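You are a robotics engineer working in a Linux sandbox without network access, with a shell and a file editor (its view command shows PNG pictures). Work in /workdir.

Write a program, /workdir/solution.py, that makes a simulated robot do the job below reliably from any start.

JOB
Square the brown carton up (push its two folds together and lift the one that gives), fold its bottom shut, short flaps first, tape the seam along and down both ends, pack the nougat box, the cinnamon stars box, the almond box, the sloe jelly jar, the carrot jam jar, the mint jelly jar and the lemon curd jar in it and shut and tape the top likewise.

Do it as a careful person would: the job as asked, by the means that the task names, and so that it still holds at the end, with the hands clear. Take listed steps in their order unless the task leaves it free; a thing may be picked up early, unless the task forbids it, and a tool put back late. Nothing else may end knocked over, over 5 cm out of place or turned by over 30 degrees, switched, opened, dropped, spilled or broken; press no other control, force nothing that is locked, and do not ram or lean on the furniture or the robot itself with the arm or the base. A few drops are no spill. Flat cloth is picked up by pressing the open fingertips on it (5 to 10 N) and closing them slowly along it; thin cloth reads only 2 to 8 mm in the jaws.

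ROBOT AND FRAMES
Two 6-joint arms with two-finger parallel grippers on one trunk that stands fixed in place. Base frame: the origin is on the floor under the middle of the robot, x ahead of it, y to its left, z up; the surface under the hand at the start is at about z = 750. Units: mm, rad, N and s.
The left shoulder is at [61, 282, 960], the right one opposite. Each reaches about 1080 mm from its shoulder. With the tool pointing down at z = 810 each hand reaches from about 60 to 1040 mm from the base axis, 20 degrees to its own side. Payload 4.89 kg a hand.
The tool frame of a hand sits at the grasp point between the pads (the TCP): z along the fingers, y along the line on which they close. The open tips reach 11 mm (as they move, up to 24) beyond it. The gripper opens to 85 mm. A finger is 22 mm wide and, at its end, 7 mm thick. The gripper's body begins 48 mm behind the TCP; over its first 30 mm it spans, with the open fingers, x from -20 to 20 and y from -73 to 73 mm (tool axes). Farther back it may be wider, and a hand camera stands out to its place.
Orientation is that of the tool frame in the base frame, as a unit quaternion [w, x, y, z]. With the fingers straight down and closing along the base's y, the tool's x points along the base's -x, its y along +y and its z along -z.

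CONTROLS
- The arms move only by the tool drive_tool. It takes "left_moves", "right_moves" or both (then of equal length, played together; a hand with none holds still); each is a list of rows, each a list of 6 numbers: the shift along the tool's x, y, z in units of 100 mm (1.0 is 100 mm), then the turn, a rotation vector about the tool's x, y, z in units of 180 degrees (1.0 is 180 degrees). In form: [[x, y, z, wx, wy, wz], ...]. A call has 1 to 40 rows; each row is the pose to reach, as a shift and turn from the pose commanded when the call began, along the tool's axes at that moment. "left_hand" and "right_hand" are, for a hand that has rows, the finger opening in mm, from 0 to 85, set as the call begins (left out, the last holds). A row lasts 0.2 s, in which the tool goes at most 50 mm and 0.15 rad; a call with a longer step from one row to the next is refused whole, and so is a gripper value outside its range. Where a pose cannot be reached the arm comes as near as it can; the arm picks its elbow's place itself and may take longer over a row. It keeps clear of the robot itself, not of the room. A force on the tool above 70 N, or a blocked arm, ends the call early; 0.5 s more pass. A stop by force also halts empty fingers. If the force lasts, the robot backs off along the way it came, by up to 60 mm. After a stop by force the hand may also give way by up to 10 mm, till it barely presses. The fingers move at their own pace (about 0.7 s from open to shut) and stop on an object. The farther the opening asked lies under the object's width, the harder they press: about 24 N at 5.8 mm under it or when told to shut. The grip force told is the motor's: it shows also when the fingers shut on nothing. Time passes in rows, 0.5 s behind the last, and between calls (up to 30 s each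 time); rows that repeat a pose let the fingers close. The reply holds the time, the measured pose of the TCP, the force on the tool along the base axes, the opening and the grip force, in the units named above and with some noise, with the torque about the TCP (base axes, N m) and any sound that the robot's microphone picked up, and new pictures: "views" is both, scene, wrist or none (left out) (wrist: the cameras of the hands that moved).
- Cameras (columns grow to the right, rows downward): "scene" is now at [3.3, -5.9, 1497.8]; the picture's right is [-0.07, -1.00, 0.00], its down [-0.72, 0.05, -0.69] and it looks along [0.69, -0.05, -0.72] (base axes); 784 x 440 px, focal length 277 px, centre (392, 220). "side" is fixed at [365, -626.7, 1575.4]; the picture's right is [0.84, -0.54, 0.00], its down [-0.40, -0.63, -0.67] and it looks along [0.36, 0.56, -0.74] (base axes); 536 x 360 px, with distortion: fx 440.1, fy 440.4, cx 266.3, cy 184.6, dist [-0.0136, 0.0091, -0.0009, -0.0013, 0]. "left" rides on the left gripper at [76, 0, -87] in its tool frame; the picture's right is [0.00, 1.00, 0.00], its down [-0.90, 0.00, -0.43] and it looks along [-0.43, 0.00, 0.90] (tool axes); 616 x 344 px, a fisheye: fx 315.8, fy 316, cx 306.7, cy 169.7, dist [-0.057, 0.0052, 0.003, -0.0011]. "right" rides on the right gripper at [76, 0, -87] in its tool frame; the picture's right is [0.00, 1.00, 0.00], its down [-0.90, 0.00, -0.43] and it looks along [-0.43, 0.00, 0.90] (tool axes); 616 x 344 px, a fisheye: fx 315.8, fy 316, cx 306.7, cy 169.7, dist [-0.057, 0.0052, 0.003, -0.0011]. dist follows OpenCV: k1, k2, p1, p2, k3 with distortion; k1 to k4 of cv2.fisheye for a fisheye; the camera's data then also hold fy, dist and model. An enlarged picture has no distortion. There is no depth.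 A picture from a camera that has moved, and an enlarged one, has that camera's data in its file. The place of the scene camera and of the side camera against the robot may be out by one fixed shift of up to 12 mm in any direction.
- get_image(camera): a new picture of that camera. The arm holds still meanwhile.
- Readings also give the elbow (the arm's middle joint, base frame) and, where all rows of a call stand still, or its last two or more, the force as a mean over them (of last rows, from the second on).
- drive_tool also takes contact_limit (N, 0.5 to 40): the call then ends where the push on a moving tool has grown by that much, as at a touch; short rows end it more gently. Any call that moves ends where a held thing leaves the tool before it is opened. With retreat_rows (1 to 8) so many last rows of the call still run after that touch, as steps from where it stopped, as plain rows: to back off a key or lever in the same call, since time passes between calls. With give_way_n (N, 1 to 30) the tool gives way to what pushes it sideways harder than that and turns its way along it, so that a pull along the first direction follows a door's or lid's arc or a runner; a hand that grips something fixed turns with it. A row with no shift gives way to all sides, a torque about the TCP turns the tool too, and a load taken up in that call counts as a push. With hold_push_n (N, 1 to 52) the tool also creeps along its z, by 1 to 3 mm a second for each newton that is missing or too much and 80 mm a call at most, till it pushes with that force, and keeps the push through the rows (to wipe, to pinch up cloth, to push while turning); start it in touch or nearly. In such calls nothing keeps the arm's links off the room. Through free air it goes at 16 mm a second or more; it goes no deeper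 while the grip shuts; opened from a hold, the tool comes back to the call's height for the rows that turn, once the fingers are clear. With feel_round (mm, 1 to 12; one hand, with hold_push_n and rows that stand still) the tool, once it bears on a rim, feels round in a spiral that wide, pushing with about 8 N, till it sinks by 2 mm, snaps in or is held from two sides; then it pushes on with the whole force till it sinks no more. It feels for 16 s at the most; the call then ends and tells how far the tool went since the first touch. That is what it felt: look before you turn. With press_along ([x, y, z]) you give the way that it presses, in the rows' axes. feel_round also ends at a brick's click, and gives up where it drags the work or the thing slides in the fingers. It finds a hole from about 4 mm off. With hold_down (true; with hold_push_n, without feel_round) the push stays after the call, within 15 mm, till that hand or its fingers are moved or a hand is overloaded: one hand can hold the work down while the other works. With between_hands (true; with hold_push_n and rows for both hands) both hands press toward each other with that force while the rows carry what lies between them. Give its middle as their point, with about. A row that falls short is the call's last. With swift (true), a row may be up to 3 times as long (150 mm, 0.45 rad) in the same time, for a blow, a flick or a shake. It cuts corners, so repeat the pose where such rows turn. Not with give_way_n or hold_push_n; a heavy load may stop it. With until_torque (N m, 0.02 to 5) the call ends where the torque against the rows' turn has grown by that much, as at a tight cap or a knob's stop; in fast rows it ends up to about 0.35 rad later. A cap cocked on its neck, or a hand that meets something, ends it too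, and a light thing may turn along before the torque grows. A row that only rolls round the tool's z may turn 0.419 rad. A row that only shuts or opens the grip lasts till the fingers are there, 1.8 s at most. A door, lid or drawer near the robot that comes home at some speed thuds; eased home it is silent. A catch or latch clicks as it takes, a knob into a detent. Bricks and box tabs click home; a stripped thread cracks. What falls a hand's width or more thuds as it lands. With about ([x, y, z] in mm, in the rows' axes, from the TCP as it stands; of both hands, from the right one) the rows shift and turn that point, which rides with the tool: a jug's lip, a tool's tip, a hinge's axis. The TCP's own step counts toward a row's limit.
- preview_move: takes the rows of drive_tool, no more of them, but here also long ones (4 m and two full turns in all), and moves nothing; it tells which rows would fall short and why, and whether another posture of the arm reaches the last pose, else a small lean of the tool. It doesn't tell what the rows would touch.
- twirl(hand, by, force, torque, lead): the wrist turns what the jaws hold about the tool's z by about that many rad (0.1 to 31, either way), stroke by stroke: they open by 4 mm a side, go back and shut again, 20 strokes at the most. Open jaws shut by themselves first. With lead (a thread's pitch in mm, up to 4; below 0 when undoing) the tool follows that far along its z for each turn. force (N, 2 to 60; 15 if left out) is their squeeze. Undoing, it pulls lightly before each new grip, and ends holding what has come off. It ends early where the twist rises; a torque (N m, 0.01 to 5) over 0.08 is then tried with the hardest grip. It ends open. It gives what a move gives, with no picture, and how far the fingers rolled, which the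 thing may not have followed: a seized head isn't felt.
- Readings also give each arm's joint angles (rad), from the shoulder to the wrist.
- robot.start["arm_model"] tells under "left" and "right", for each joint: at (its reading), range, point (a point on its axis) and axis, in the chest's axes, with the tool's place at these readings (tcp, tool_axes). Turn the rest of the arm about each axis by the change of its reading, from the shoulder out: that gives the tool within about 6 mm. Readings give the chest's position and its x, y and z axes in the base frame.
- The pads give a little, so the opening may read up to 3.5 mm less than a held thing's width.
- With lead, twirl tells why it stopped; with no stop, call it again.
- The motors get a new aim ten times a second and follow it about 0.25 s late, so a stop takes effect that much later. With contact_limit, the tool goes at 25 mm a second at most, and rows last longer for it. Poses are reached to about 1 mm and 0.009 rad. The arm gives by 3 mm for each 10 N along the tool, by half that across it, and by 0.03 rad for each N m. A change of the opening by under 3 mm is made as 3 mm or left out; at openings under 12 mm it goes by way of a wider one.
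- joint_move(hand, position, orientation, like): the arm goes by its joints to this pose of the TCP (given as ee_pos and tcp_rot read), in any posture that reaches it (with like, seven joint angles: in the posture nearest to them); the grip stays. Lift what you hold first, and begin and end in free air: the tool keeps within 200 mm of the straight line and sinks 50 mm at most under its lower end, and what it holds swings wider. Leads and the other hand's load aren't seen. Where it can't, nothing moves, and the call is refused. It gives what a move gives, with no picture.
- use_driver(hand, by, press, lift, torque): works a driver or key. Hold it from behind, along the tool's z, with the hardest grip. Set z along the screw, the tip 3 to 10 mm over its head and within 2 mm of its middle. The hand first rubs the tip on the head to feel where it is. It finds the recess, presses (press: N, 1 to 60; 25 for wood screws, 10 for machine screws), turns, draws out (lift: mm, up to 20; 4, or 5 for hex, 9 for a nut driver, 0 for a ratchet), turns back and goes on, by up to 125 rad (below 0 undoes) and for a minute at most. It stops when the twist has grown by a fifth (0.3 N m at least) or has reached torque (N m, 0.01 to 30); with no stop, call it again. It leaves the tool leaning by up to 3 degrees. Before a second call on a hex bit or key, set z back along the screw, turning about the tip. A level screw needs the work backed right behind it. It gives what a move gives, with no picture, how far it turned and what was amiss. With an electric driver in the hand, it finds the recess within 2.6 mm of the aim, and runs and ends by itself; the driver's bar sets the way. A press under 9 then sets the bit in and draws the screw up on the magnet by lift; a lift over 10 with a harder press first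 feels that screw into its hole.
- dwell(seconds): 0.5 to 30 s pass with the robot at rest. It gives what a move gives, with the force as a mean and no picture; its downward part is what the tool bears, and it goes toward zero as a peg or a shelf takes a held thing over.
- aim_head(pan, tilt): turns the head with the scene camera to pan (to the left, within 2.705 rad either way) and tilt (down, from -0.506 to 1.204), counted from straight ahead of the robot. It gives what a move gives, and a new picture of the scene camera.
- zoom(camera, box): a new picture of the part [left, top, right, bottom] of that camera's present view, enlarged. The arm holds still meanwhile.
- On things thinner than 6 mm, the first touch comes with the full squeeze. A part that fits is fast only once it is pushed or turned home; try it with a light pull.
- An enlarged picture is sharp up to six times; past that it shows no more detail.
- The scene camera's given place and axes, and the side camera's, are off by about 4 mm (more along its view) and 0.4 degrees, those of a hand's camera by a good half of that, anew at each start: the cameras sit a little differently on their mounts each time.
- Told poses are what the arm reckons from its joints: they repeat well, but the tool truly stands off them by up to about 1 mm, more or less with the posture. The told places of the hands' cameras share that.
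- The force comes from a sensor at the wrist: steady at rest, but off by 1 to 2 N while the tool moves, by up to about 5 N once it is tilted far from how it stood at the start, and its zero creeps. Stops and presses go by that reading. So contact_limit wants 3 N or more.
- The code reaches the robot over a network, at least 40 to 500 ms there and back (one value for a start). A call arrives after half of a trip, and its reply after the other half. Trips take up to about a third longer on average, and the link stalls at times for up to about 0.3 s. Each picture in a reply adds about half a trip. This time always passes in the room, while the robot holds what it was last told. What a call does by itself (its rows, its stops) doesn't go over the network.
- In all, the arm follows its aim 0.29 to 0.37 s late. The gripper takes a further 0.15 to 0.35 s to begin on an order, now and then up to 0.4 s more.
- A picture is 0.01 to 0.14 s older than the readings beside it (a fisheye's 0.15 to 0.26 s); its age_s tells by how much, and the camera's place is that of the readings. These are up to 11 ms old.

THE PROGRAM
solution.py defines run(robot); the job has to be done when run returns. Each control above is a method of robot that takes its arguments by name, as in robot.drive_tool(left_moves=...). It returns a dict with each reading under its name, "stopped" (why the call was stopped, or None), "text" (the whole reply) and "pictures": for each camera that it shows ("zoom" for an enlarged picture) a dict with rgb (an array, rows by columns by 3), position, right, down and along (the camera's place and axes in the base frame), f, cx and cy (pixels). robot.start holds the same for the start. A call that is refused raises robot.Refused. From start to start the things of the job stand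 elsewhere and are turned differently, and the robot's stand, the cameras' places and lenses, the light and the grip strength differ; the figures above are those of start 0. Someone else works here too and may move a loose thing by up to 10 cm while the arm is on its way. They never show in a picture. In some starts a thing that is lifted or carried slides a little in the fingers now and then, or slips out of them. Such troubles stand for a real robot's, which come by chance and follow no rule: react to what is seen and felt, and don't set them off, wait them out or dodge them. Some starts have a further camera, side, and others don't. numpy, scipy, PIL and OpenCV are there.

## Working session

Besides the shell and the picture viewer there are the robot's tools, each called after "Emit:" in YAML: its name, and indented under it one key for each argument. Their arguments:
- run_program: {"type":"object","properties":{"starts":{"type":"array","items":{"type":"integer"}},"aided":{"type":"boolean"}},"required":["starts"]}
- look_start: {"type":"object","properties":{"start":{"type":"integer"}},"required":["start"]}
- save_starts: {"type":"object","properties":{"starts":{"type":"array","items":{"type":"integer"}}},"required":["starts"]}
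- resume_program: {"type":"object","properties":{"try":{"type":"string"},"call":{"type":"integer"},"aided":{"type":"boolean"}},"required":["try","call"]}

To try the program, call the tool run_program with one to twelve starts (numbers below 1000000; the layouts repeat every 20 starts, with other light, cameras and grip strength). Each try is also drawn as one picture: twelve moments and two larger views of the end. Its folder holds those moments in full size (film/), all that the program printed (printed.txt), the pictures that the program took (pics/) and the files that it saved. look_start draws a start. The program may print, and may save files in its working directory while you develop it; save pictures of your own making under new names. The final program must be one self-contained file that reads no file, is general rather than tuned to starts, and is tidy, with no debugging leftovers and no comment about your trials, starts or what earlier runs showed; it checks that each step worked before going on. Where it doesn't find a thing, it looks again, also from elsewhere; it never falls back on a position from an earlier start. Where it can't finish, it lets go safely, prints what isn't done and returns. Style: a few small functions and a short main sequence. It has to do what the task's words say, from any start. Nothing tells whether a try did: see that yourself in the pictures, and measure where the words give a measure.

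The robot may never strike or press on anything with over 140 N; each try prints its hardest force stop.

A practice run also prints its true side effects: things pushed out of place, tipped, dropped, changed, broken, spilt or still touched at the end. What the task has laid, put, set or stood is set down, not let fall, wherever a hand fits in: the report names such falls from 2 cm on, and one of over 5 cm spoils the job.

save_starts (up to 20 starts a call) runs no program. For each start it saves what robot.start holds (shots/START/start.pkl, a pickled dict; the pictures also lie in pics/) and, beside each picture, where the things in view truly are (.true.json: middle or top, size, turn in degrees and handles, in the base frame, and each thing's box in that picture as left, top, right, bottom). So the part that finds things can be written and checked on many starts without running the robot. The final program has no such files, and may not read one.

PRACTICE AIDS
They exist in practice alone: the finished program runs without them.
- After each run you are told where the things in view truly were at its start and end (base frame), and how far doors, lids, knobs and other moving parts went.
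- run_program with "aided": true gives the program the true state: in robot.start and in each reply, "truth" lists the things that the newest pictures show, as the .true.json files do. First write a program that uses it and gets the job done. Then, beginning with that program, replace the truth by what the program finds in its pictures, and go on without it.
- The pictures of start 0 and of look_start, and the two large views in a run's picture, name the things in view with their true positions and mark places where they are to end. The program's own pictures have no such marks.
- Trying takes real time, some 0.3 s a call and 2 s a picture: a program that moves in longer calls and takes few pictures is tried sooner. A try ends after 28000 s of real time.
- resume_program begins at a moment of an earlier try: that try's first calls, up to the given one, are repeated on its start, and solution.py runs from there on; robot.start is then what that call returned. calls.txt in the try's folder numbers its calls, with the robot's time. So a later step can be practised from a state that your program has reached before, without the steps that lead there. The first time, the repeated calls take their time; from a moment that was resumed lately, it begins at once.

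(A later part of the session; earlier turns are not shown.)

```bash
cd /workdir; ls; ls dev runs; cat mk.sh; cat dev/base.py
```

```text
__pycache__
dev
fake.py
mk.sh
mont.py
off.py
pics
runs
shots
solution.py
start0
v
dev:
base.py
e1.py
e2.py
e3.py
e4.py
fl.py
fl2.py
kin.py
sq.py
up.py

runs:
002_start0
003_start0
004_start0
005_start3
006_start3
007_start3
008_start3
009_start0
009_start2
009_start3
010_start2
010_start3
011_start3
012_start3
013_start3
014_start3
015_start3
016_start3
016_start4
#!/bin/bash
cd /workdir; cat "${@/#/dev/}" > solution.py; python3 -m py_compile solution.py
import numpy as np, cv2, json
from scipy.spatial.transform import Rotation as Rot
def q2R(q): return Rot.from_quat([q[1],q[2],q[3],q[0]]).as_matrix()
def R2q(R):
    q=Rot.from_matrix(R).as_quat(); return [q[3],q[0],q[1],q[2]]
def rx(a): return Rot.from_euler('x',a,degrees=True).as_matrix()
def ry(a): return Rot.from_euler('y',a,degrees=True).as_matrix()
def rz(a): return Rot.from_euler('z',a,degrees=True).as_matrix()
DOWN=np.diag([-1.,1,-1])
def V(*a): return np.array(a,float)
class Bot:
    def __init__(s,robot):
        s.r=robot; s.last=robot.start; s.cmd={}
        for h in('left','right'): s.sync(h)
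    def pose(s,h): return np.array(s.last[h+'_ee_pos'],float),q2R(s.last[h+'_tcp_rot'])
    def sync(s,h): s.cmd[h]=s.pose(h)
    def force(s,h): return np.array(s.last[h+'_ft_force'],float)
    def rows(s,paths,grip=None,**kw):
        a={}
        for h,P in paths.items():
            p0,R0=s.cmd[h]
            a[h+'_moves']=[list(map(float,np.r_[R0.T@(p-p0)/100,Rot.from_matrix(R0.T@R).as_rotvec()/np.pi])) for p,R in P]
            if grip and h in grip: a[h+'_hand']=float(grip[h])
        s.last=s.r.drive_tool(**a,**kw)
        for h,P in paths.items():
            s.cmd[h]=P[-1]
        if s.last['stopped']:
            print('STOP',s.last['stopped'])
            if 'contact_limit' in kw and 'limit at' not in s.last['stopped']:
                for h in paths: s.cmd[h]=(s.pose(h)[0],s.cmd[h][1])
            else: s.sync('left');s.sync('right');st(s,'stopped',full=True);s.r.get_image(camera='side');raise SystemExit
        return s.last
    def go(s,step=45,turn=.14,grip=None,opt={},hold=0,**T):
        n=1;D={}
        for h,t in T.items():
            p0,R0=s.cmd[h]; p,R=t
            p=p0 if p is None else np.array(p,float); R=R0 if R is None else R
            w=Rot.from_matrix(R0.T@R).as_rotvec()
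            n=max(n,int(np.ceil(np.linalg.norm(p-p0)/step)),int(np.ceil(np.linalg.norm(w)/turn)))
            D[h]=(p0,R0,p,w)
        P={h:[(p0+(p-p0)*k/n,R0@Rot.from_rotvec(w*k/n).as_matrix()) for k in list(range(1,n+1))+[n]*hold] for h,(p0,R0,p,w) in D.items()}
        return s.play(P,grip,**opt)
    def play(s,P,grip=None,**opt):
        n=len(next(iter(P.values())))
        for i in range(0,n,40):
            r=s.rows({h:v[i:i+40] for h,v in P.items()},grip if i==0 else None,**opt)
            if r['stopped']: break
        return r
    def show(s,tag=''):
        l=s.last
        print(tag,'t=%.1f w=%.0f'%(l['time'],time.time()-T0),*[f"{h[0].upper()} {l[h+'_ee_pos']} F{l[h+'_ft_force']} w{l[h+'_gripper_width']} g{l[h+'_grasp_force']} |" for h in('left','right')])
    def pic(s,cam): return s.r.get_image(camera=cam)
def truth(r): return {t['name']:t for t in (r['truth']['things'] if isinstance(r['truth'],dict) else r['truth'])}
def look_R(along,up=(0,0,1)):
    "tool rotation so that the wrist camera looks along `along` with picture up near `up`"
    a=np.array(along,float);a/=np.linalg.norm(a)
    d=-np.array(up,float);d-=a*(a@d);d/=np.linalg.norm(d)
    r=np.cross(d,a)
    C=np.array([[0,1,0],[-.9026,0,-.4305],[-.4305,0,.9026]]).T
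    return np.array([r,d,a]).T@C.T
def cam_pose(eye,at,up=(0,0,1)):
    eye=np.array(eye,float);R=look_R(np.array(at)-eye,up)
    R=Rot.from_matrix(R).as_matrix()
    return eye-R@V(76,0,-87),R
def project(c,P):
    P=np.atleast_2d(np.array(P,float))-np.array(c['position'])
    x,y,z=P@np.array(c['right']),P@np.array(c['down']),P@np.array(c['along'])
    if c.get('model')=='fisheye':
        r=np.hypot(x,y)+1e-9;t=np.arctan2(r,z);k=c['dist']
        s=t*(1+k[0]*t**2+k[1]*t**4+k[2]*t**6+k[3]*t**8)/r
        u,v=x*s,y*s
    else: u,v=x/z,y/z
    return np.c_[c['cx']+c['f']*u,c['cy']+c.get('fy',c['f'])*v]
def ray(c,uv):
    uv=np.atleast_2d(np.array(uv,float))
    x=(uv[:,0]-c['cx'])/c['f'];y=(uv[:,1]-c['cy'])/c.get('fy',c['f']);z=np.ones_like(x)
    if c.get('model')=='fisheye':
        r=np.hypot(x,y)+1e-9;t=r.copy();k=c['dist']
        for _ in range(12): t=r/(1+k[0]*t**2+k[1]*t**4+k[2]*t**6+k[3]*t**8)
        x,y,z=x/r*np.sin(t),y/r*np.sin(t),np.cos(t)
    d=np.c_[x,y,z]@np.array([c['right'],c['down'],c['along']])
    return d/np.linalg.norm(d,axis=1)[:,None]
def onz(c,uv,z):
    d=ray(c,uv);o=np.array(c['position']);return o+d*((z-o[2])/d[:,2])[:,None]
def zoom_at(b,cam,P,half):
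    "zoom on point P, half = half width in mm"
    c=b.pic(cam)['pictures'][cam];H,W=c['rgb'].shape[:2]
    u,v=project(c,P)[0];r=half*c['f']/np.linalg.norm(np.array(P)-c['position'])
    rv=r if cam in('left','right') else r*H/W
    box=[int(max(0,u-r)),int(max(0,v-rv)),int(min(W,u+r)),int(min(H,v+rv))]
    try: return b.r.zoom(camera=cam,box=box)['pictures']['zoom']
    except Exception as e: print('zoom failed',box,e)
KN={}
def st(b,tag='',views='scene',full=False):
    "print the true carton state"
    r=b.r.get_image(camera=views);T=truth(r);KN.update(T)
    b.show(tag)
    s=''
    for n,t in T.items():
        if n.startswith('brown carton'):
            m=''.join(w[0] for w in n.split()[2:]) if 'wall' in n or 'flap' in n else n[6:]
            if 'back' in n: m='K'+m[1:]
            if 'now' in t: s+=(f" {m}={t['now']:.0f}" if full or abs(t['now'])>.9 else '')+(f"{[int(x) for x in t['centre']]}" if full or m=='lw' else '')
            else: s+=f" {m}{[int(x) for x in t.get('centre',t.get('top'))]} y{t['yaw']:.0f} t{t.get('tilt','')}"
        elif 'tape' in n and full: s+=f" {n}{[int(x) for x in t['centre']]} y{t.get('yaw')} t{t.get('tilt')} h{t.get('handles')}"
    print('    ',s)
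    return T
import time
T0=time.time()
def offset(robot): return V(*truth(robot.start)['brown carton inside']['top'])-V(613,137,838)
def gun_grasp(beta,back,flip):
    "tool pose in the gun frame (origin roller centre)"
    R=ry(-beta)@DOWN
    if flip: R=R@rz(180)
    return V(-back,33.3,0),R
def gun_R(alpha):
    "gun upright, travelling to -X, handle alpha above the surface"
    a=np.radians(alpha);x=V(np.cos(a),0,-np.sin(a));z=V(0,-1,0)
    return np.array([x,np.cross(z,x),z]).T
def mul(A,B): return A[0]+A[1]@B[0],A[1]@B[1]
def inv(A): return -A[1].T@A[0],A[1].T
def tq(b,h='right'): print('     torque',b.last[h+'_ft_torque'],[l for l in b.last['text'].split('\n') if 'sound' in l.lower() or 'heard' in l.lower()])
```

```bash
cd /workdir; cat dev/sq.py dev/fl.py dev/fl2.py dev/up.py dev/e4.py
```

```text
def square(b,X,yB,amax):
    RR=rz(90)@DOWN;RL=rz(-90)@DOWN
    def Ay(a): return yB+145*np.cos(np.radians(min(a,55)))
    def Rp(a,sq,yA=None):
        t=np.radians(a);R=rx(-np.interp(a,[0,8,25,50,90,115],[0,0,15,25,38,45]))@RR
        y=(Ay(a) if yA is None else yA)-145*np.cos(t)
        return V(X,y-2*np.sin(t)+sq,766+145*np.sin(t)+(2 if a>60 else 0))-R@V(-11,0,14),R
    def Lp(a,sq,yA=None):
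        t=np.radians(a);tau=np.interp(a,[0,55,90],[0,0,26]);R=rx(-tau)@RL
        h=22*np.sin(np.radians(tau))-2
        y=Ay(a)+210
        y+=4*np.sin(t) if a<70 else 4/np.sin(t)-h/np.tan(t)
        return V(X,y-sq,766+h)-R@V(-11,0,24),R
    r0,l0=Rp(2,-4)[0],Lp(2,-4)[0]
    b.go(right=(r0+V(0,0,140),RR),left=(l0+V(0,0,140),RL),grip={'left':0,'right':0})
    Z=(100,55,25,8,2,0)
    P={'right':[(V(r0[0],r0[1],788+z),RR) for z in Z],'left':[(V(l0[0],l0[1],788+z),RL) for z in Z]}
    for s in(0,4,8,11,11): P['right'].append((V(X,yB-11+s,788),RR));P['left'].append(Lp(2,s))
    b.play(P);b.show('pressed')
    sq=lambda a:np.interp(a,[0,6,14,30],[11,10,5,0])
    A=[3.7,4.3,5,6,7,8,10,12,14,17,21,25,30]+list(np.linspace(36,amax,int((amax-36)/6)+2))+[amax]
    b.play({'right':[Rp(x,sq(x)) for x in A],'left':[Lp(x,sq(x)) for x in A]})
    st(b,amax)
    yA=Ay(amax)
    A=np.arange(amax-7,30,-7)
    b.play({'right':[Rp(x,-2*i,yA) for i,x in enumerate(A)]})
    return st(b,'rel')
def pinch(c,a,side,s,turn=np.eye(3),pitch=45):
    "hand pose on a short bottom flap; c tube centre, turn: rotation from the lying attitude"
    t=np.radians(a);d=V(0,-np.cos(t),np.sin(t));n=V(0,np.sin(t),np.cos(t));p=np.radians(pitch)
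    z=np.cos(p)*V(1,0,0)-np.sin(p)*d;x=-np.sin(p)*V(1,0,0)-np.cos(p)*d
    return c+turn@(V(-99,105*side,0)+d*(s-72.5)+n*2*side),turn@np.array([x,np.cross(z,x),z]).T
Z=V(0,0,1)
def unit(a): return V(np.cos(np.radians(a)),np.sin(np.radians(a)),0)
def carton_now(b):
    st(b,'state',full=True)
    w={k:V(*KN['brown carton '+k]['centre']) for k in('left wall','back wall')};f=V(*KN['brown carton']['centre'])
    c=(w['back wall']+f)/2;d=w['left wall']-c
    return c,np.degrees(np.arctan2(d[1],d[0]))
def leaning(psi,side,lean,flipcam=True):
    "tool at the end side*u of the seam, leaning outward, closing across the seam"
    R=rz(psi)@ry(side*lean)@DOWN
    return R@rz(180) if side>0 and flipcam else R
def tipat(p,R): return p-24*R[:,2],R
def shorts(b,c,psi,zh,ends,tmax,flipcam=True):
    u=unit(psi);lam=20
    def P(side,th,r=42,extra=0):
        t=np.radians(th);off=2+11*abs(np.cos(t+np.radians(lam)))+extra
        a,w=r*np.sin(t)-off*np.cos(t),r*np.cos(t)+off*np.sin(t)
        return tipat(V(c[0],c[1],zh+w)+u*side*(107-a),leaning(psi,side,lam,flipcam))
    b.go(**{h:(P(s,0,50,18)[0]+Z*50,P(s,0)[1]) for h,s in ends.items()},grip={h:0 for h in ends})
    A=list(np.arange(0,tmax,15))+[tmax,tmax]
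    b.play({h:[P(s,0,75,18),P(s,0,50,18)]+[P(s,t) for t in A] for h,s in ends.items()})
    st(b,'short in',full=True)
    b.go(**{h:(b.cmd[h][0]+Z*130+u*s*30,None) for h,s in ends.items()},step=30)
    st(b,'short out',full=True)
def longs(b,c,psi,zl,ends,flipcam=True,lean={'left':30,'right':30}):
    u=unit(psi);v=unit(psi+90);half={'left':22,'right':7};sv={'left':1,'right':-1}
    def P(h,th,r=48,extra=0,du=0,dv=0,dz=0):
        t=np.radians(th);a,w=r*np.sin(t)-2*np.cos(t),r*np.cos(t)+2*np.sin(t)
        return tipat(V(c[0],c[1],zl+w+dz+11*np.sin(np.radians(lean[h])))+v*sv[h]*(74.5-a+half[h]+extra-dv)+u*ends[h]*du,leaning(psi,ends[h],lean[h],flipcam))
    b.go(**{h:(P(h,0,55,25,du=10)[0]+Z*60,P(h,0)[1]) for h in ends},grip={'left':30,'right':0})
    b.play({h:[P(h,0,85,25,du=10),P(h,0,55,25,du=10)]+[P(h,t,du=max(10,t/3.5)) for t in(0,15,30,45,60,72,82,88,88)] for h in ends})
    st(b,'long in',full=True)
    b.play({'left':[P('left',88,du=30+k*5,dv=k*48.5/5,dz=z) for k,z in zip((1,2,3,4,5,5,5,5),(4,6,6,6,4,0,-2,-2))],'right':[P('right',90,du=26)]*8})
    st(b,'long held',full=True)
    b.go(right=(b.cmd['right'][0]+Z*100+u*ends['right']*60,None))
    st(b,'left only',full=True)
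def take_gun(b,o):
    G0=(V(802,-247,791)+o,rz(3));P=mul(G0,GG)
    b.go(right=(P[0]+V(-20,0,190),P[1]));b.go(right=(P[0]-P[1][:,2]*70+Z*10,P[1]),grip={'right':50});b.sync('right')
    b.play({'right':[(P[0]-P[1][:,2]*d,P[1]) for d in(50,25,8,0)]})
    b.go(right=P,grip={'right':0},hold=2)
    b.go(right=(P[0]+V(0,-40,180),None),step=40);b.show('gun')
GG=gun_grasp(45,220,0);GG=(GG[0]+V(0,0,2),GG[1])
def gunat(c,phi,s,z,al):
    "roller centre at s along the travel direction phi"
    return mul((V(c[0],c[1],z)+unit(phi)*s,rz(phi-180)@gun_R(al)),GG)
def say(b,tag):
    b.show(tag);print('     T',b.last['right_ft_torque'],np.round(b.last['right_joint angles'],2),[l for l in b.last['text'].split('\n') if not any(l.startswith(k) for k in('left_','right_','time','chest','head'))])
def flaps(b,c,psi,zl,skip=False):
    "zl: height of the long flaps' hinges"
    F=rz(psi);o=V(c[0],c[1],zl)
    def at(u,v,w,R,tip=24): R=F@R;return o+F@V(u,v,w)-tip*R[:,2],R
    def arc(th,r,off=2):
        t=np.radians(th);return r*np.sin(t)-off*np.cos(t),r*np.cos(t)+off*np.sin(t)
    RA=rx(-8)@rz(-90)@DOWN;RB=ry(-35)@DOWN
    def A(th,r=58,ex=0):
        a,w=arc(th,r,2+ex);return at(107-a-42.5,33,w-4+1.5,RA,11)
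    def B(th,r=48,ex=0):
        a,w=arc(th,r,2+ex+11*abs(np.cos(np.radians(th+35))));return at(-107+a,-5,w-4,RB)
    if not skip:
        b.go(left=A(0,105,22),right=B(0,105,20),grip={'left':85,'right':0})
        T=(0,15,30,45,58,70,82,92,99,99)
        b.play({'left':[A(0,80,22),A(0,58,22),A(0,58,8)]+[A(t,np.interp(t,[45,90],[58,64])) for t in T],'right':[B(0,75,20),B(0,50,20),B(0,48,8)]+[B(min(98,t*1.12)) for t in T]})
        st(b,'shorts',full=True)
        RB2=rx(45)@rz(90)@DOWN
        B2=lambda v,w,u=0:at(u,v,w,RB2)
        b.go(right=at(-95,-5,100,RB),step=40)
        b.go(right=B2(-105,100))
        b.play({'right':[B2(*p) for p in((-98,85),(-85,79),(-73,76),(-63,72),(-53,66))]+[B2(*p,k*5) for k,p in enumerate(((-44,58),(-37,47),(-32,34),(-29,21),(-28,12),(-28,7),(-28,7)))]});st(b,'long 1',full=True)
    b.go(right=(b.cmd['right'][0]-Z*4.5,None),hold=1);b.show('pressing')
    RA2=ry(-30)@DOWN
    def A2(th,r=52,ex=0,du=20,dv=0,dz=0):
        a,w=arc(th,r);return at(-du,74.5-a+22+ex-dv,w+5.5+dz,RA2,22)
    b.go(left=at(0,40,100,RA,11),step=40)
    b.go(left=A2(0,100,25),grip={'left':30});b.sync('left')
    b.play({'left':[A2(0,70,25),A2(0,52,15)]+[A2(t,du=10+t/3) for t in(0,15,30,45,60,72,82,86)]+[A2(86,du=38+k*4,dv=k*44.5/4,dz=z) for k,z in zip((1,2,3,4,4,4,4),(2,3,3,2,-3,-8,-8))]})
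    st(b,'long 2',full=True)
    b.go(right=(b.cmd['right'][0]+F@V(0,-80,70),None))
def tipd(w): return 24-13*(w/85)**2
def stand_up(b,o,a,c,spot,over=150):
    H={'left':1,'right':-1};S={'left':80,'right':60}
    b.go(left=(b.cmd['left'][0]+V(-20,50,50),None),right=(b.cmd['right'][0]+V(-20,-20,80),None))
    P={h:pinch(c,a,H[h],S[h]) for h in H}
    b.go(left=(V(P['left'][0][0]-70,b.cmd['left'][0][1],930),rz(-45)@ry(-30)@DOWN),right=(V(P['right'][0][0]-70,P['right'][0][1],970),ry(-30)@rz(45)@DOWN),grip={'left':60,'right':60})
    b.go(**{h:(P[h][0]-P[h][1][:,2]*60,P[h][1]) for h in H})
    b.go(**P,step=20)
    b.go(**P,grip={'left':0,'right':0},hold=2);b.show('pinched')
    cu=V(min(spot[0],575+o[0]),spot[1],883)
    path=[(c+(cu+Z*28-c)*min(1,k/8),a+(90-a)*k/14,ry(90*max(0,k-2)/12)) for k in range(1,15)]
    A=list(np.linspace(90,over,7)[1:]);A=A+[over]+A[::-1][1:]+[90]
    path+=[(cu+Z*28,x,rz((90-x)/2)@ry(90)) for x in A]
    b.play({h:[pinch(p,x,H[h],S[h],T) for p,x,T in path] for h in H})
    st(b,'up',full=True)
    b.play({h:[pinch(cu+Z*z,90,H[h],S[h],ry(90)) for z in(23,18,14,10,6,2,-2)] for h in H},contact_limit=4)
    st(b,'down',full=True)
    g=b.cmd['right'];l=b.cmd['left']
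    b.go(left=l,grip={'left':50},hold=1)
    b.go(left=(l[0]+V(-30,40,90),None))
    n=12
    L=interp2(b.cmd['left'],(V(spot[0]+40,spot[1]+130,1090),rx(-8)@rz(-90)@DOWN),n+3)
    Rr=[]
    for k in list(range(1,n+1))+[n]*3:
        T=rz(-90*k/n);Rr.append((cu+(V(*spot[:2],883)-cu)*min(1,2*k/n)+T@(g[0]-cu),T@g[1]))
    b.play({'left':L,'right':Rr},grip={'left':85})
    st(b,'yawed',full=True)
    b.go(right=b.cmd['right'],grip={'right':50},hold=1)
    b.go(right=(b.cmd['right'][0]+V(0,-20,70),None))
def interp2(a,b,n):
    w=Rot.from_matrix(a[1].T@b[1]).as_rotvec()
    return [(a[0]+(np.array(b[0])-a[0])*k/n,a[1]@Rot.from_rotvec(w*k/n).as_matrix()) for k in range(1,n+1)]
def snap(b,P,half=130):
    zoom_at(b,'side',P,half)
def where(b,guess):
    if 'FAKE' in globals(): return V(*guess[:2],883),0
    st(b,'state',full=True)
    f,k=[V(*KN[n]['centre']) for n in('brown carton','brown carton back wall')]
    a=np.radians(KN['brown carton']['yaw']);psi=(KN['brown carton']['yaw']+90)%180-90
    w=KN['brown carton left wall']['now'];print('where',(f+k)/2,psi,w)
    return (f+k)/2,psi
def run(robot):
    b=Bot(robot);o=V(-50,-50,0);spot=V(557,45)
    c,psi=where(b,spot)
    if 'FAKE' in globals(): psi=26
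    flaps(b,c,psi,931,True)
    if 'FAKE' not in globals() and min(KN['brown carton %s bottom flap'%k]['now'] for k in('front','back'))<80: return
    take_gun(b,o);say(b,'gun')
    c,psi=where(b,spot)
    if 'FAKE' in globals(): psi=26
    G=lambda u,z,a:gunat(c,psi+180,-u,z,a)
    b.go(right=(G(150,1000,70)[0]+V(0,-60,0),G(0,0,70)[1]));b.go(right=G(140,930,90))
    tape(b,c,psi,G,True)
def tape(b,c,psi,G,wall):
    F=rz(psi);zt=933+12.3
    if wall:
        b.go(right=G(135,883,90),hold=1);say(b,'ready');st(b,'ready',full=True)
        b.play({'right':[G(u,883,90) for u in(128,122,118,115,115)]});say(b,'wall')
        b.play({'right':[G(115,z,90) for z in(890,898,906,914,922,930)]+[G(u,z,90) for u,z in((114,937),(112,941),(107,943),(100,943))]});say(b,'edge')
        b.play({'right':[G(u,943,90-(100-u)/6) for u in(90,78,66,54,42,30,30)]});say(b,'top')
    else:
        b.go(right=G(100,960,65),hold=1);say(b,'ready');st(b,'ready',full=True)
        b.play({'right':[G(100,z,65) for z in(952,946,942,939,939)]});say(b,'down')
        b.play({'right':[G(u,939,65) for u in(94,86,78,68,58,48,40,40)]});say(b,'top')
    st(b,'top',full=True);snap(b,c+V(50,0,30))
    RL=F@rx(-40)@rz(-90)@DOWN;L=lambda z:(c+F@V(40,45,0)+Z*(933-c[2]+z+7)-24*RL[:,2],RL)
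    b.go(left=(b.cmd['left'][0]+V(-30,50,50),None));st(b,'let go',full=True)
    b.go(left=(L(30)[0]+V(-30,30,0),RL),grip={'left':0})
    b.play({'left':[L(z) for z in(15,5,0,-3,-3)]});st(b,'held',full=True)
    a0=78 if wall else 65;u0=30 if wall else 40
    dz=lambda a:np.interp(a,[35,60,90],[7,5,2.2])
    b.play({'right':[G(u,zt-dz(a),a) for u,a in zip(np.linspace(u0-10,-100,11),np.linspace(a0-4,35,11))]});say(b,'near edge');snap(b,c+V(0,0,30),170)
    b.play({'right':[G(u,z,35) for u,z in((-108,938),(-114,936),(-117.5,931),(-118,924),(-118,914),(-118,904),(-118,894),(-118,884),(-118,884))]});say(b,'tail');st(b,'tail',full=True)
    b.play({'right':[G(-118-max(0,a-48)*.3,884,a) for a in(41,47,53,59,65,65)]});say(b,'tilt')
    b.go(right=G(-160,890,60),step=10);say(b,'away');st(b,'away',full=True)
    snap(b,c+V(0,0,30),170)
    b.go(right=(G(-100,1000,50)[0]+V(0,-200,0),G(0,0,50)[1]),left=(b.cmd['left'][0]+V(0,150,100),None));say(b,'off');st(b,'off',full=True)
    snap(b,c+V(0,0,30),170);zoom_at(b,'scene',c+V(0,0,30),220)
    print(json.dumps(list(KN.keys())))
```

```bash
cd /workdir; cat dev/e3.py; cat fake.py; cat off.py; cat dev/kin.py
```

```text
def snap(b,P,half=130):
    zoom_at(b,'side',P,half)
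def where(b,guess):
    if 'FAKE' in globals(): return V(*guess[:2],883),0
    st(b,'state',full=True)
    f,k=[V(*KN[n]['centre']) for n in('brown carton','brown carton back wall')]
    a=np.radians(KN['brown carton']['yaw']);psi=(KN['brown carton']['yaw']+90)%180-90
    w=KN['brown carton left wall']['now'];print('where',(f+k)/2,psi,w)
    return (f+k)/2,psi
def run(robot):
    b=Bot(robot);o=offset(robot);o[2]=0
    square(b,635+o[0],-113+o[1],92)
    a=36 if 'FAKE' in globals() else KN['brown carton left wall']['now'];ins=V(613,79,0)+o if 'FAKE' in globals() else KN['brown carton inside']['top']
    c=V(ins[0]+42,ins[1]-72.5*np.cos(np.radians(a)),766+72.5*np.sin(np.radians(a)))
    spot=V(max(612+o[0],530),55+o[1])
    stand_up(b,o,a,c,spot)
    c,psi=where(b,spot)
    flaps(b,c,psi,931)
    take_gun(b,o);say(b,'gun')
    c,psi=where(b,spot)
    if 'FAKE' not in globals() and min(KN['brown carton %s bottom flap'%k]['now'] for k in('front','back'))<80: return
    G=lambda u,z,a:gunat(c,psi+180,-u,z,a)
    b.go(right=(G(150,1000,70)[0]+V(0,-60,0),G(0,0,70)[1]));b.go(right=G(140,930,90))
    tape(b,c,psi,G,o[1]>-20)
def tape(b,c,psi,G,wall):
    F=rz(psi);zt=933+12.3
    if wall:
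        b.go(right=G(135,883,90),hold=1);say(b,'ready');st(b,'ready',full=True)
        b.play({'right':[G(u,883,90) for u in(128,122,118,115,115)]});say(b,'wall')
        b.play({'right':[G(115,z,90) for z in(890,898,906,914,922,930)]+[G(u,z,90) for u,z in((114,937),(112,941),(107,943),(100,943))]});say(b,'edge')
        b.play({'right':[G(u,943,90-(100-u)/6) for u in(90,78,66,54,42,30,30)]});say(b,'top')
    else:
        b.go(right=G(100,960,65),hold=1);say(b,'ready');st(b,'ready',full=True)
        b.play({'right':[G(100,z,65) for z in(952,946,942,939,939)]});say(b,'down')
        b.play({'right':[G(u,939,65) for u in(94,86,78,68,58,48,40,40)]});say(b,'top')
    st(b,'top',full=True);snap(b,c+V(50,0,30))
    RL=F@rx(-40)@rz(-90)@DOWN;L=lambda z:(c+F@V(40,45,0)+Z*(933-c[2]+z+7)-24*RL[:,2],RL)
    b.go(left=(b.cmd['left'][0]+V(-30,50,50),None));st(b,'let go',full=True)
    b.go(left=(L(30)[0]+V(-30,30,0),RL),grip={'left':0})
    b.play({'left':[L(z) for z in(15,5,0,-3,-3)]});st(b,'held',full=True)
    a0=78 if wall else 65;u0=30 if wall else 40
    dz=lambda a:np.interp(a,[35,60,90],[7,5,2.2])
    b.play({'right':[G(u,zt-dz(a),a) for u,a in zip(np.linspace(u0-10,-100,11),np.linspace(a0-4,35,11))]});say(b,'near edge');snap(b,c+V(0,0,30),170)
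    b.play({'right':[G(u,z,35) for u,z in((-108,938),(-114,936),(-117.5,931),(-118,924),(-118,914),(-118,904),(-118,894),(-118,884),(-118,884))]});say(b,'tail');st(b,'tail',full=True)
    b.play({'right':[G(-118-max(0,a-48)*.3,884,a) for a in(41,47,53,59,65,65)]});say(b,'tilt')
    b.go(right=G(-160,890,60),step=10);say(b,'away');st(b,'away',full=True)
    snap(b,c+V(0,0,30),170)
    b.go(right=(G(-100,1000,50)[0]+V(0,-200,0),G(0,0,50)[1]),left=(b.cmd['left'][0]+V(0,150,100),None));say(b,'off');st(b,'off',full=True)
    snap(b,c+V(0,0,30),170);zoom_at(b,'scene',c+V(0,0,30),220)
    print(json.dumps(list(KN.keys())))
"kinematic dry run of solution.py: checks row limits, reach and clearances, no physics"
import sys,pickle,json,runpy
exec(open('/workdir/off.py').read())
class Refused(Exception): pass
class Fake:
    Refused=Refused
    def __init__(s,n):
        s.start=pickle.load(open(f'/workdir/shots/{n}/start.pkl','rb'));T={}
        for c in('scene','left','right','side'):
            for t in json.load(open(f'/workdir/shots/{n}/pics/000_{c}.true.json'))['things']: T[t['name']]=t
        s.T=T;s.o=o=V(*T['brown carton inside']['top'])-V(613,137,838)
        s.start['truth']=list(T.values());s.arm=ARM
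        s.q={h:Arm(s.start,h).at.copy() for h in s.arm};s.P={h:(np.array(s.start[h+'_ee_pos']),q2R(s.start[h+'_tcp_rot'])) for h in s.arm}
        s.t=0;s.n=0;s.w={h:85 for h in s.arm};s.hook=None;s.verbose=False
        s.obs={k:(V(*t['centre']),V(*t['size'])/2*(V(.9,.9,1) if 'jar' in k else 1),t['yaw']) for k,t in T.items() if 'jar' in k or 'box' in k}
        s.obs.update(board=(V(665,20,756)+o,V(180,420,6),0),leaflet=(V(955,20,880)+o,V(60,210,135),0),leaffoot=(V(955,20,790)+o,V(97,210,40),0),table=(V(855,20,735)+o,V(400,900,15),0),trunk=(V(50,0,770),V(110,520,30),0),mast=(V(-10,0,1200),V(25,25,400),0),roll=(V(695,-191,791)+o,V(50,50,29),0))
    def reply(s):
        r=dict(s.start);r['time']=s.t;s.n+=1
        for h in s.arm:
            r[h+'_ee_pos']=s.P[h][0].round(1).tolist();r[h+'_tcp_rot']=R2q(s.P[h][1]);r[h+'_gripper_width']=s.w[h]
            q=s.q[h];r[h+'_joint angles']=[q[0],q[1],0,*q[2:]]
        if s.hook: s.hook(s,r)
        return r
    def drive_tool(s,**k):
        P0=dict(s.P);n=len(k.get('left_moves') or k['right_moves']);assert n<=40;bad={};near={};T=0
        lim=3 if k.get('swift') else 1
        for i in range(n):
            dt=.2
            for h in s.arm:
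                if h+'_moves' not in k: continue
                assert len(k[h+'_moves'])==n
                m=np.array(k[h+'_moves'][i]);p=P0[h][0]+P0[h][1]@m[:3]*100;R=P0[h][1]@Rot.from_rotvec(m[3:]*np.pi).as_matrix()
                w=Rot.from_matrix(s.P[h][1].T@R).as_rotvec();d=np.linalg.norm(p-s.P[h][0])
                if 'contact_limit' in k: dt=max(dt,d/25)
                if d>50*lim or (np.linalg.norm(w)>.15*lim and not(np.hypot(*w[:2])<1e-3 and abs(w[2])<.419)): print('  !! ROW TOO LONG call',s.n+1,h,i,d,np.linalg.norm(w))
                s.P[h]=(p,R);q0=s.q[h];(q,ok),=s.arm[h].track([(p,R)],q0);s.q[h]=q
                if not ok or abs(np.sin(q[4]))<.25 or q[2]<.45 or q[2]>2.8 or abs(q[5])>2.93 or np.abs(q-q0).max()>.6: bad[h]=(i,bool(ok),q)
                w1=k.get(h+'_hand',s.w[h]);s.w[h]+=np.clip(w1-s.w[h],-25,25)*(i>0)
            T+=dt
            L={h:np.vstack([body(h,s.q[h])[:-7],hand(*s.P[h],s.w[h])]) for h in s.arm}
            G={'arms':gap(L['left'],L['right'])-4}
            for h in L:
                for nm,ob in s.obs.items(): G[h[0]+'-'+nm]=boxgap(L[h][7:],*ob)+(6 if nm=='board' else 0)
            for nm,g in G.items():
                if g<8 and g<near.get(nm,(99,))[0]: near[nm]=(round(g),i)
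        for h in s.arm: s.w[h]=k.get(h+'_hand',s.w[h])
        if bad: print('  !! REACH call',s.n+1,bad)
        if near: print('  !! near call',s.n+1,near)
        s.t+=T+.8;return s.reply()
    def __getattr__(s,name):
        def f(**k): s.t+=k.get('seconds',.5);return s.reply()
        return f
if __name__=='__main__':
    F=Fake(int(sys.argv[1]))
    if len(sys.argv)>2: exec(sys.argv[2])
    runpy.run_path('/workdir/solution.py',{'FAKE':F})['run'](F);print('time',F.t,'calls',F.n)
import pickle
exec(open('/workdir/dev/base.py').read()); exec(open('/workdir/dev/kin.py').read())
np.set_printoptions(precision=2,suppress=True,linewidth=150)
S=pickle.load(open('/workdir/shots/0/start.pkl','rb'))
ARM={h:Arm(S,h) for h in('left','right')}
def chk(h,poses,verbose=True):
    a=ARM[h];q=a.at;cur=a.fk(q)
    for P in poses:
        P=(np.array(P[0],float),P[1])
        tr=a.track(interp(cur,P),q);q=tr[-1][0];cur=P
        if verbose: print(h,P[0],'ok' if all(t[1] for t in tr) else 'FAIL',q,'wrist',a.fk(q,True)[2][3:5].round().tolist())
    return q
def cam(f):
    c=json.load(open(f+'.json')); c['rgb']=cv2.imread(f+'.png')[:,:,::-1].copy(); return c
def tri(obs):
    A=np.zeros((3,3));bb=np.zeros(3);L=[]
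    for c,uv in obs:
        d=ray(c,uv)[0];M=np.eye(3)-np.outer(d,d);A+=M;bb+=M@np.array(c['position']);L.append((M,np.array(c['position'])))
    p=np.linalg.solve(A,bb);return p,[round(np.linalg.norm(M@(p-o)),1) for M,o in L]
def _near(P1,A1,P2,A2):
    n=np.linalg.lstsq(np.c_[A1,-A2],P2-P1,rcond=None)[0];return P1+A1*n[0]
def body(h,q):
    "spheres (x,y,z,r) along one arm"
    p,R,J,A=ARM[h].fk(q,True);w2=_near(J[3],A[3],J[4],A[4]);w3=_near(J[4],A[4],J[5],A[5])
    n=(w2-J[3])/np.linalg.norm(w2-J[3]);u=(w3-w2)/100;z=R[:,2]
    C=[(J[0]+n*138,J[2]+n*131,58),(J[2]+n*131,J[2],60),(J[2],J[3],45),(J[3]-n*20,w2,45),(w2-u*25,w3,45),(w3-z*25,p-z*110,43),(p-z*100+R[:,0]*80,p-z*95,22)]
    return np.vstack([np.c_[np.linspace(a,b,7),[r]*7] for a,b,r in C])
def gap(A,B): return (np.linalg.norm(A[:,None,:3]-B[None,:,:3],axis=2)-A[:,None,3]-B[None,:,3]).min()
def chk2(seq,n=6):
    q={h:ARM[h].at for h in ARM};cur={h:ARM[h].fk(q[h]) for h in ARM}
    for S_ in seq:
        tr={h:ARM[h].track(interp(cur[h],S_.get(h,cur[h]),n),q[h]) for h in ARM}
        g=min(gap(body('left',a[0]),body('right',b[0])) for a,b in zip(tr['left'],tr['right']))
        for h in ARM: q[h]=tr[h][-1][0];cur[h]=S_.get(h,cur[h])
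        B={h:body(h,q[h]) for h in ARM}
        print('gap %4.0f'%g,*[f"| {h[0]} {'ok  ' if all(t[1] for t in tr[h]) else 'FAIL'} {q[h]} xmin {B[h][21:,0].min():.0f} low {(B[h][:,2]-B[h][:,3]).min():.0f}" for h in S_])
def hand(p,R,w):
    e=13*(w/85)**2;y=w/2
    P=[(x,s*(y+5),z-e,7) for s in(1,-1) for x in(-5,5) for z in(17,5,-7)]+[(0,s*(y+12-e/3),-28-e/2,17) for s in(1,-1)]+[(0,s*(45+w/7),-58,18) for s in(1,-1)]+[(0,s*28,-50,18) for s in(1,-1)]+[(0,0,-75,27),(0,0,-112,38),(-36,0,-100,22),(80,0,-97,24),(50,0,-115,14)]
    P=np.array(P,float);return np.c_[p+P[:,:3]@R.T,P[:,3]]
def boxgap(S,c,half,yaw):
    d=np.abs((S[:,:3]-c)@rz(yaw))-half
    return (np.linalg.norm(np.maximum(d,0),axis=1)+np.minimum(d.max(1),0)-S[:,3]).min()
class Arm:
    def __init__(s,start,h):
        m=start['arm_model'][h]; idx=[0,1,3,4,5,6]
        s.at=np.array(m['at'])[idx]; s.rng=np.array(m['range'])[idx]
        s.pt=np.array(m['point'])[idx]+np.array(start['chest position']); s.ax=np.array(m['axis'])[idx]
        s.ax/=np.linalg.norm(s.ax,axis=1)[:,None]
        s.tcp=np.array(m['tcp'])+np.array(start['chest position']); s.R=Rot.from_matrix(np.array(m['tool_axes']).T).as_matrix()
    def fk(s,q,full=False):
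        R=np.eye(3);t=np.zeros(3);P=[];A=[]
        for i in range(6):
            P.append(R@s.pt[i]+t);A.append(R@s.ax[i])
            Q=cv2.Rodrigues(s.ax[i]*(q[i]-s.at[i]))[0]
            t=t+R@(s.pt[i]-Q@s.pt[i]);R=R@Q
        return (R@s.tcp+t,R@s.R,np.array(P),np.array(A)) if full else (R@s.tcp+t,R@s.R)
    def ik(s,p,R,q):
        q=np.array(q,float)
        for it in range(60):
            p1,R1,P,A=s.fk(q,True)
            e=np.r_[(p-p1)/300,Rot.from_matrix(R@R1.T).as_rotvec()]
            if np.linalg.norm(e)<1e-4: break
            J=np.c_[np.cross(A,p1-P)/300,A].T
            d=np.linalg.solve(J.T@J+1e-4*np.eye(6),J.T@e)
            q+=d*min(1,.3/np.abs(d).max())
        return q,np.linalg.norm(e)<1e-3
    def track(s,path,q):
        out=[]
        for p,R in path:
            q,ok=s.ik(p,R,q); out.append((q.copy(),ok and bool(np.all(q>s.rng[:,0])&np.all(q<s.rng[:,1]))))
        return out
def interp(a,b,n=10):
    w=Rot.from_matrix(a[1].T@b[1]).as_rotvec()
    return [(a[0]+(np.array(b[0])-a[0])*k/n,a[1]@Rot.from_rotvec(w*k/n).as_matrix()) for k in range(1,n+1)]
```

```bash
cd /workdir; sed -i 's/b.go(right=G(140,930,90))/b.go(right=G(137,905,88))/' dev/e4.py; ./mk.sh base.py sq.py fl.py fl2.py up.py e4.py; cat runs/016_start4/calls.txt | tail -22; cat runs/016_start4/printed.txt | tail -20; ls runs/016_start4 runs/016_start4/film; python3 fake.py 4 2>&1 | grep '!!'
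```

```text
19 47.6 s get_image
20 49.9 s drive_tool
21 51.4 s drive_tool
22 51.9 s get_image
23 56.6 s drive_tool
24 60.3 s drive_tool
25 60.8 s get_image
26 62.7 s drive_tool
27 66.2 s drive_tool
28 69.7 s drive_tool
29 70.1 s get_image
30 72.0 s drive_tool
31 75.5 s drive_tool
32 80.0 s drive_tool
33 80.5 s get_image
34 82.3 s drive_tool
35 86.2 s drive_tool
36 88.0 s drive_tool
37 89.9 s drive_tool
38 92.2 s drive_tool
39 95.2 s drive_tool
40 95.6 s get_image
STOP stopped in row 4 (right hand): the force on the tool changed by as much as was asked; the commanded pose now lies on the row's line, as far along as the tool got
down t=38.0 w=332 L [532.5, 112.6, 1001.2] F[-1.5, -1.1, -1.6] w3.6 g28.3 | R [513.1, -101.2, 1000.7] F[-0.8, -0.6, -0.2] w3.6 g28.3 |
      carton[448, 7, 889] y-90 t91 carton inside[523, 6, 930] y-90 t lbf=-2[523, 113, 973] rbf=2[524, -101, 966] lw=90[522, 114, 892] rw=90[523, -99, 884] fbf=-1[448, 4, 974] Kbf=0[597, 5, 972] Kw=90[596, 8, 887]
yawed t=47.1 w=409 L [602.4, 134.8, 1089.9] F[0.0, 0.0, -0.2] w85.2 g0.1 | R [455.3, 16.6, 1001.0] F[-0.6, -0.7, -0.3] w3.6 g28.4 |
      carton[553, 119, 884] y-158 t90 carton inside[581, 50, 926] y-158 t rbf=-0[455, 6, 966] Kbf=0[556, -29, 969] rw=68[455, 6, 884] fbf=-1[554, 120, 970] lbf=-1[655, 84, 965] Kw=112[556, -29, 884] rtf=-0[455, 6, 803]
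state t=51.4 w=433 L [602.2, 134.7, 1090.1] F[0.1, 0.1, -0.5] w85.2 g0.1 | R [455.1, -3.4, 1070.5] F[-0.5, -0.2, -0.4] w50.4 g0.0 |
      carton[552, 119, 883] y-158 t90 carton inside[580, 51, 926] y-158 t rbf=-0[455, 6, 965] fbf=-1[552, 120, 969] lbf=-1[654, 85, 965] Kbf=0[555, -29, 969] rw=68[455, 5, 883] Kw=112[555, -29, 883] lw=68[653, 85, 883]
where [553.5  45.  883. ] 22.0 68.4
shorts t=60.3 w=488 L [541.4, 76.7, 933.0] F[0.0, 1.2, 3.8] w85.6 g1.3 | R [488.2, 13.1, 950.9] F[0.0, 0.9, 3.0] w0.0 g22.9 |
      carton[522, 111, 883] y-154 t90 carton inside[554, 44, 926] y-154 t rbf=98[493, 16, 923] fbf=-1[521, 111, 969] rw=92[461, -2, 883] lbf=98[621, 75, 922] Kbf=-1[593, -21, 969] Kw=88[593, -20, 883] lw=92[653, 92, 883]
long 1 t=69.7 w=557 L [541.2, 76.6, 932.8] F[0.5, 0.3, 3.6] w85.2 g1.0 | R [596.4, 14.2, 957.7] F[-4.0, -2.5, 6.1] w0.0 g23.0 |
      carton[522, 111, 883] y-154 t90 carton inside[554, 44, 926] y-154 t Kbf=90[576, 13, 932] fbf=-1[521, 112, 969] lbf=98[621, 75, 922] rbf=98[493, 16, 923] Kw=88[593, -20, 883] lw=92[653, 92, 883] rw=92[461, -1, 883]
long 2 t=80.0 w=640 L [493.5, 19.4, 959.0] F[0.0, 2.5, 12.2] w33.2 g0.4 | R [597.5, 14.2, 957.6] F[-0.8, -2.2, 5.1] w0.0 g23.1 |
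      carton[509, 43, 883] y-132 t90 carton inside[564, -7, 926] y-132 t fbf=53[531, 23, 954] lbf=90[614, 46, 928] Kbf=90[596, -27, 931] rbf=90[518, -56, 928] Kw=88[624, -52, 883] lw=92[638, 75, 883] rw=92[495, -84, 883]
gun t=95.2 w=742 L [493.5, 19.4, 957.5] F[-0.6, 1.4, 9.7] w33.2 g0.8 | R [530.7, -315.8, 972.1] F[0.1, 1.5, -4.6] w22.0 g33.0 |
gun t=95.2 w=742 L [493.5, 19.4, 957.5] F[-0.6, 1.4, 9.7] w33.2 g0.8 | R [530.7, -315.8, 972.1] F[0.1, 1.5, -4.6] w22.0 g33.0 |
     T [-0.24, 0.43, -0.13] [-0.13 -0.06  0.    2.55  3.27  1.44 -0.13] ["right joints allow a turn about the tool's z of: [3.142, -2.793]"]
state t=95.2 w=746 L [493.5, 19.4, 957.5] F[-0.6, 1.4, 9.7] w33.2 g0.8 | R [530.7, -315.8, 972.1] F[0.1, 1.5, -4.6] w22.0 g33.0 |
      carton[510, 42, 883] y-132 t90 carton inside[566, -8, 926] y-132 t fbf=53[532, 22, 954] rbf=89[520, -57, 929] red tape gun[609, -294, 970] y3.0 t0 h[[517.0, -316.0, 971.0]] Kbf=52[603, -34, 954] lbf=89[615, 45, 929] rw=92[496, -85, 883] ftf=-2[509, 43, 798]
where [567.  -5. 883.] 48.0 92.3
runs/016_start4:
calls.txt
film
film.png
pics
printed.txt
solution.py

runs/016_start4/film:
00_0s.png
01_13s.png
02_17s.png
03_36s.png
04_38s.png
05_48s.png
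06_52s.png
07_61s.png
08_70s.png
09_80s.png
10_92s.png
11_96s.png
```

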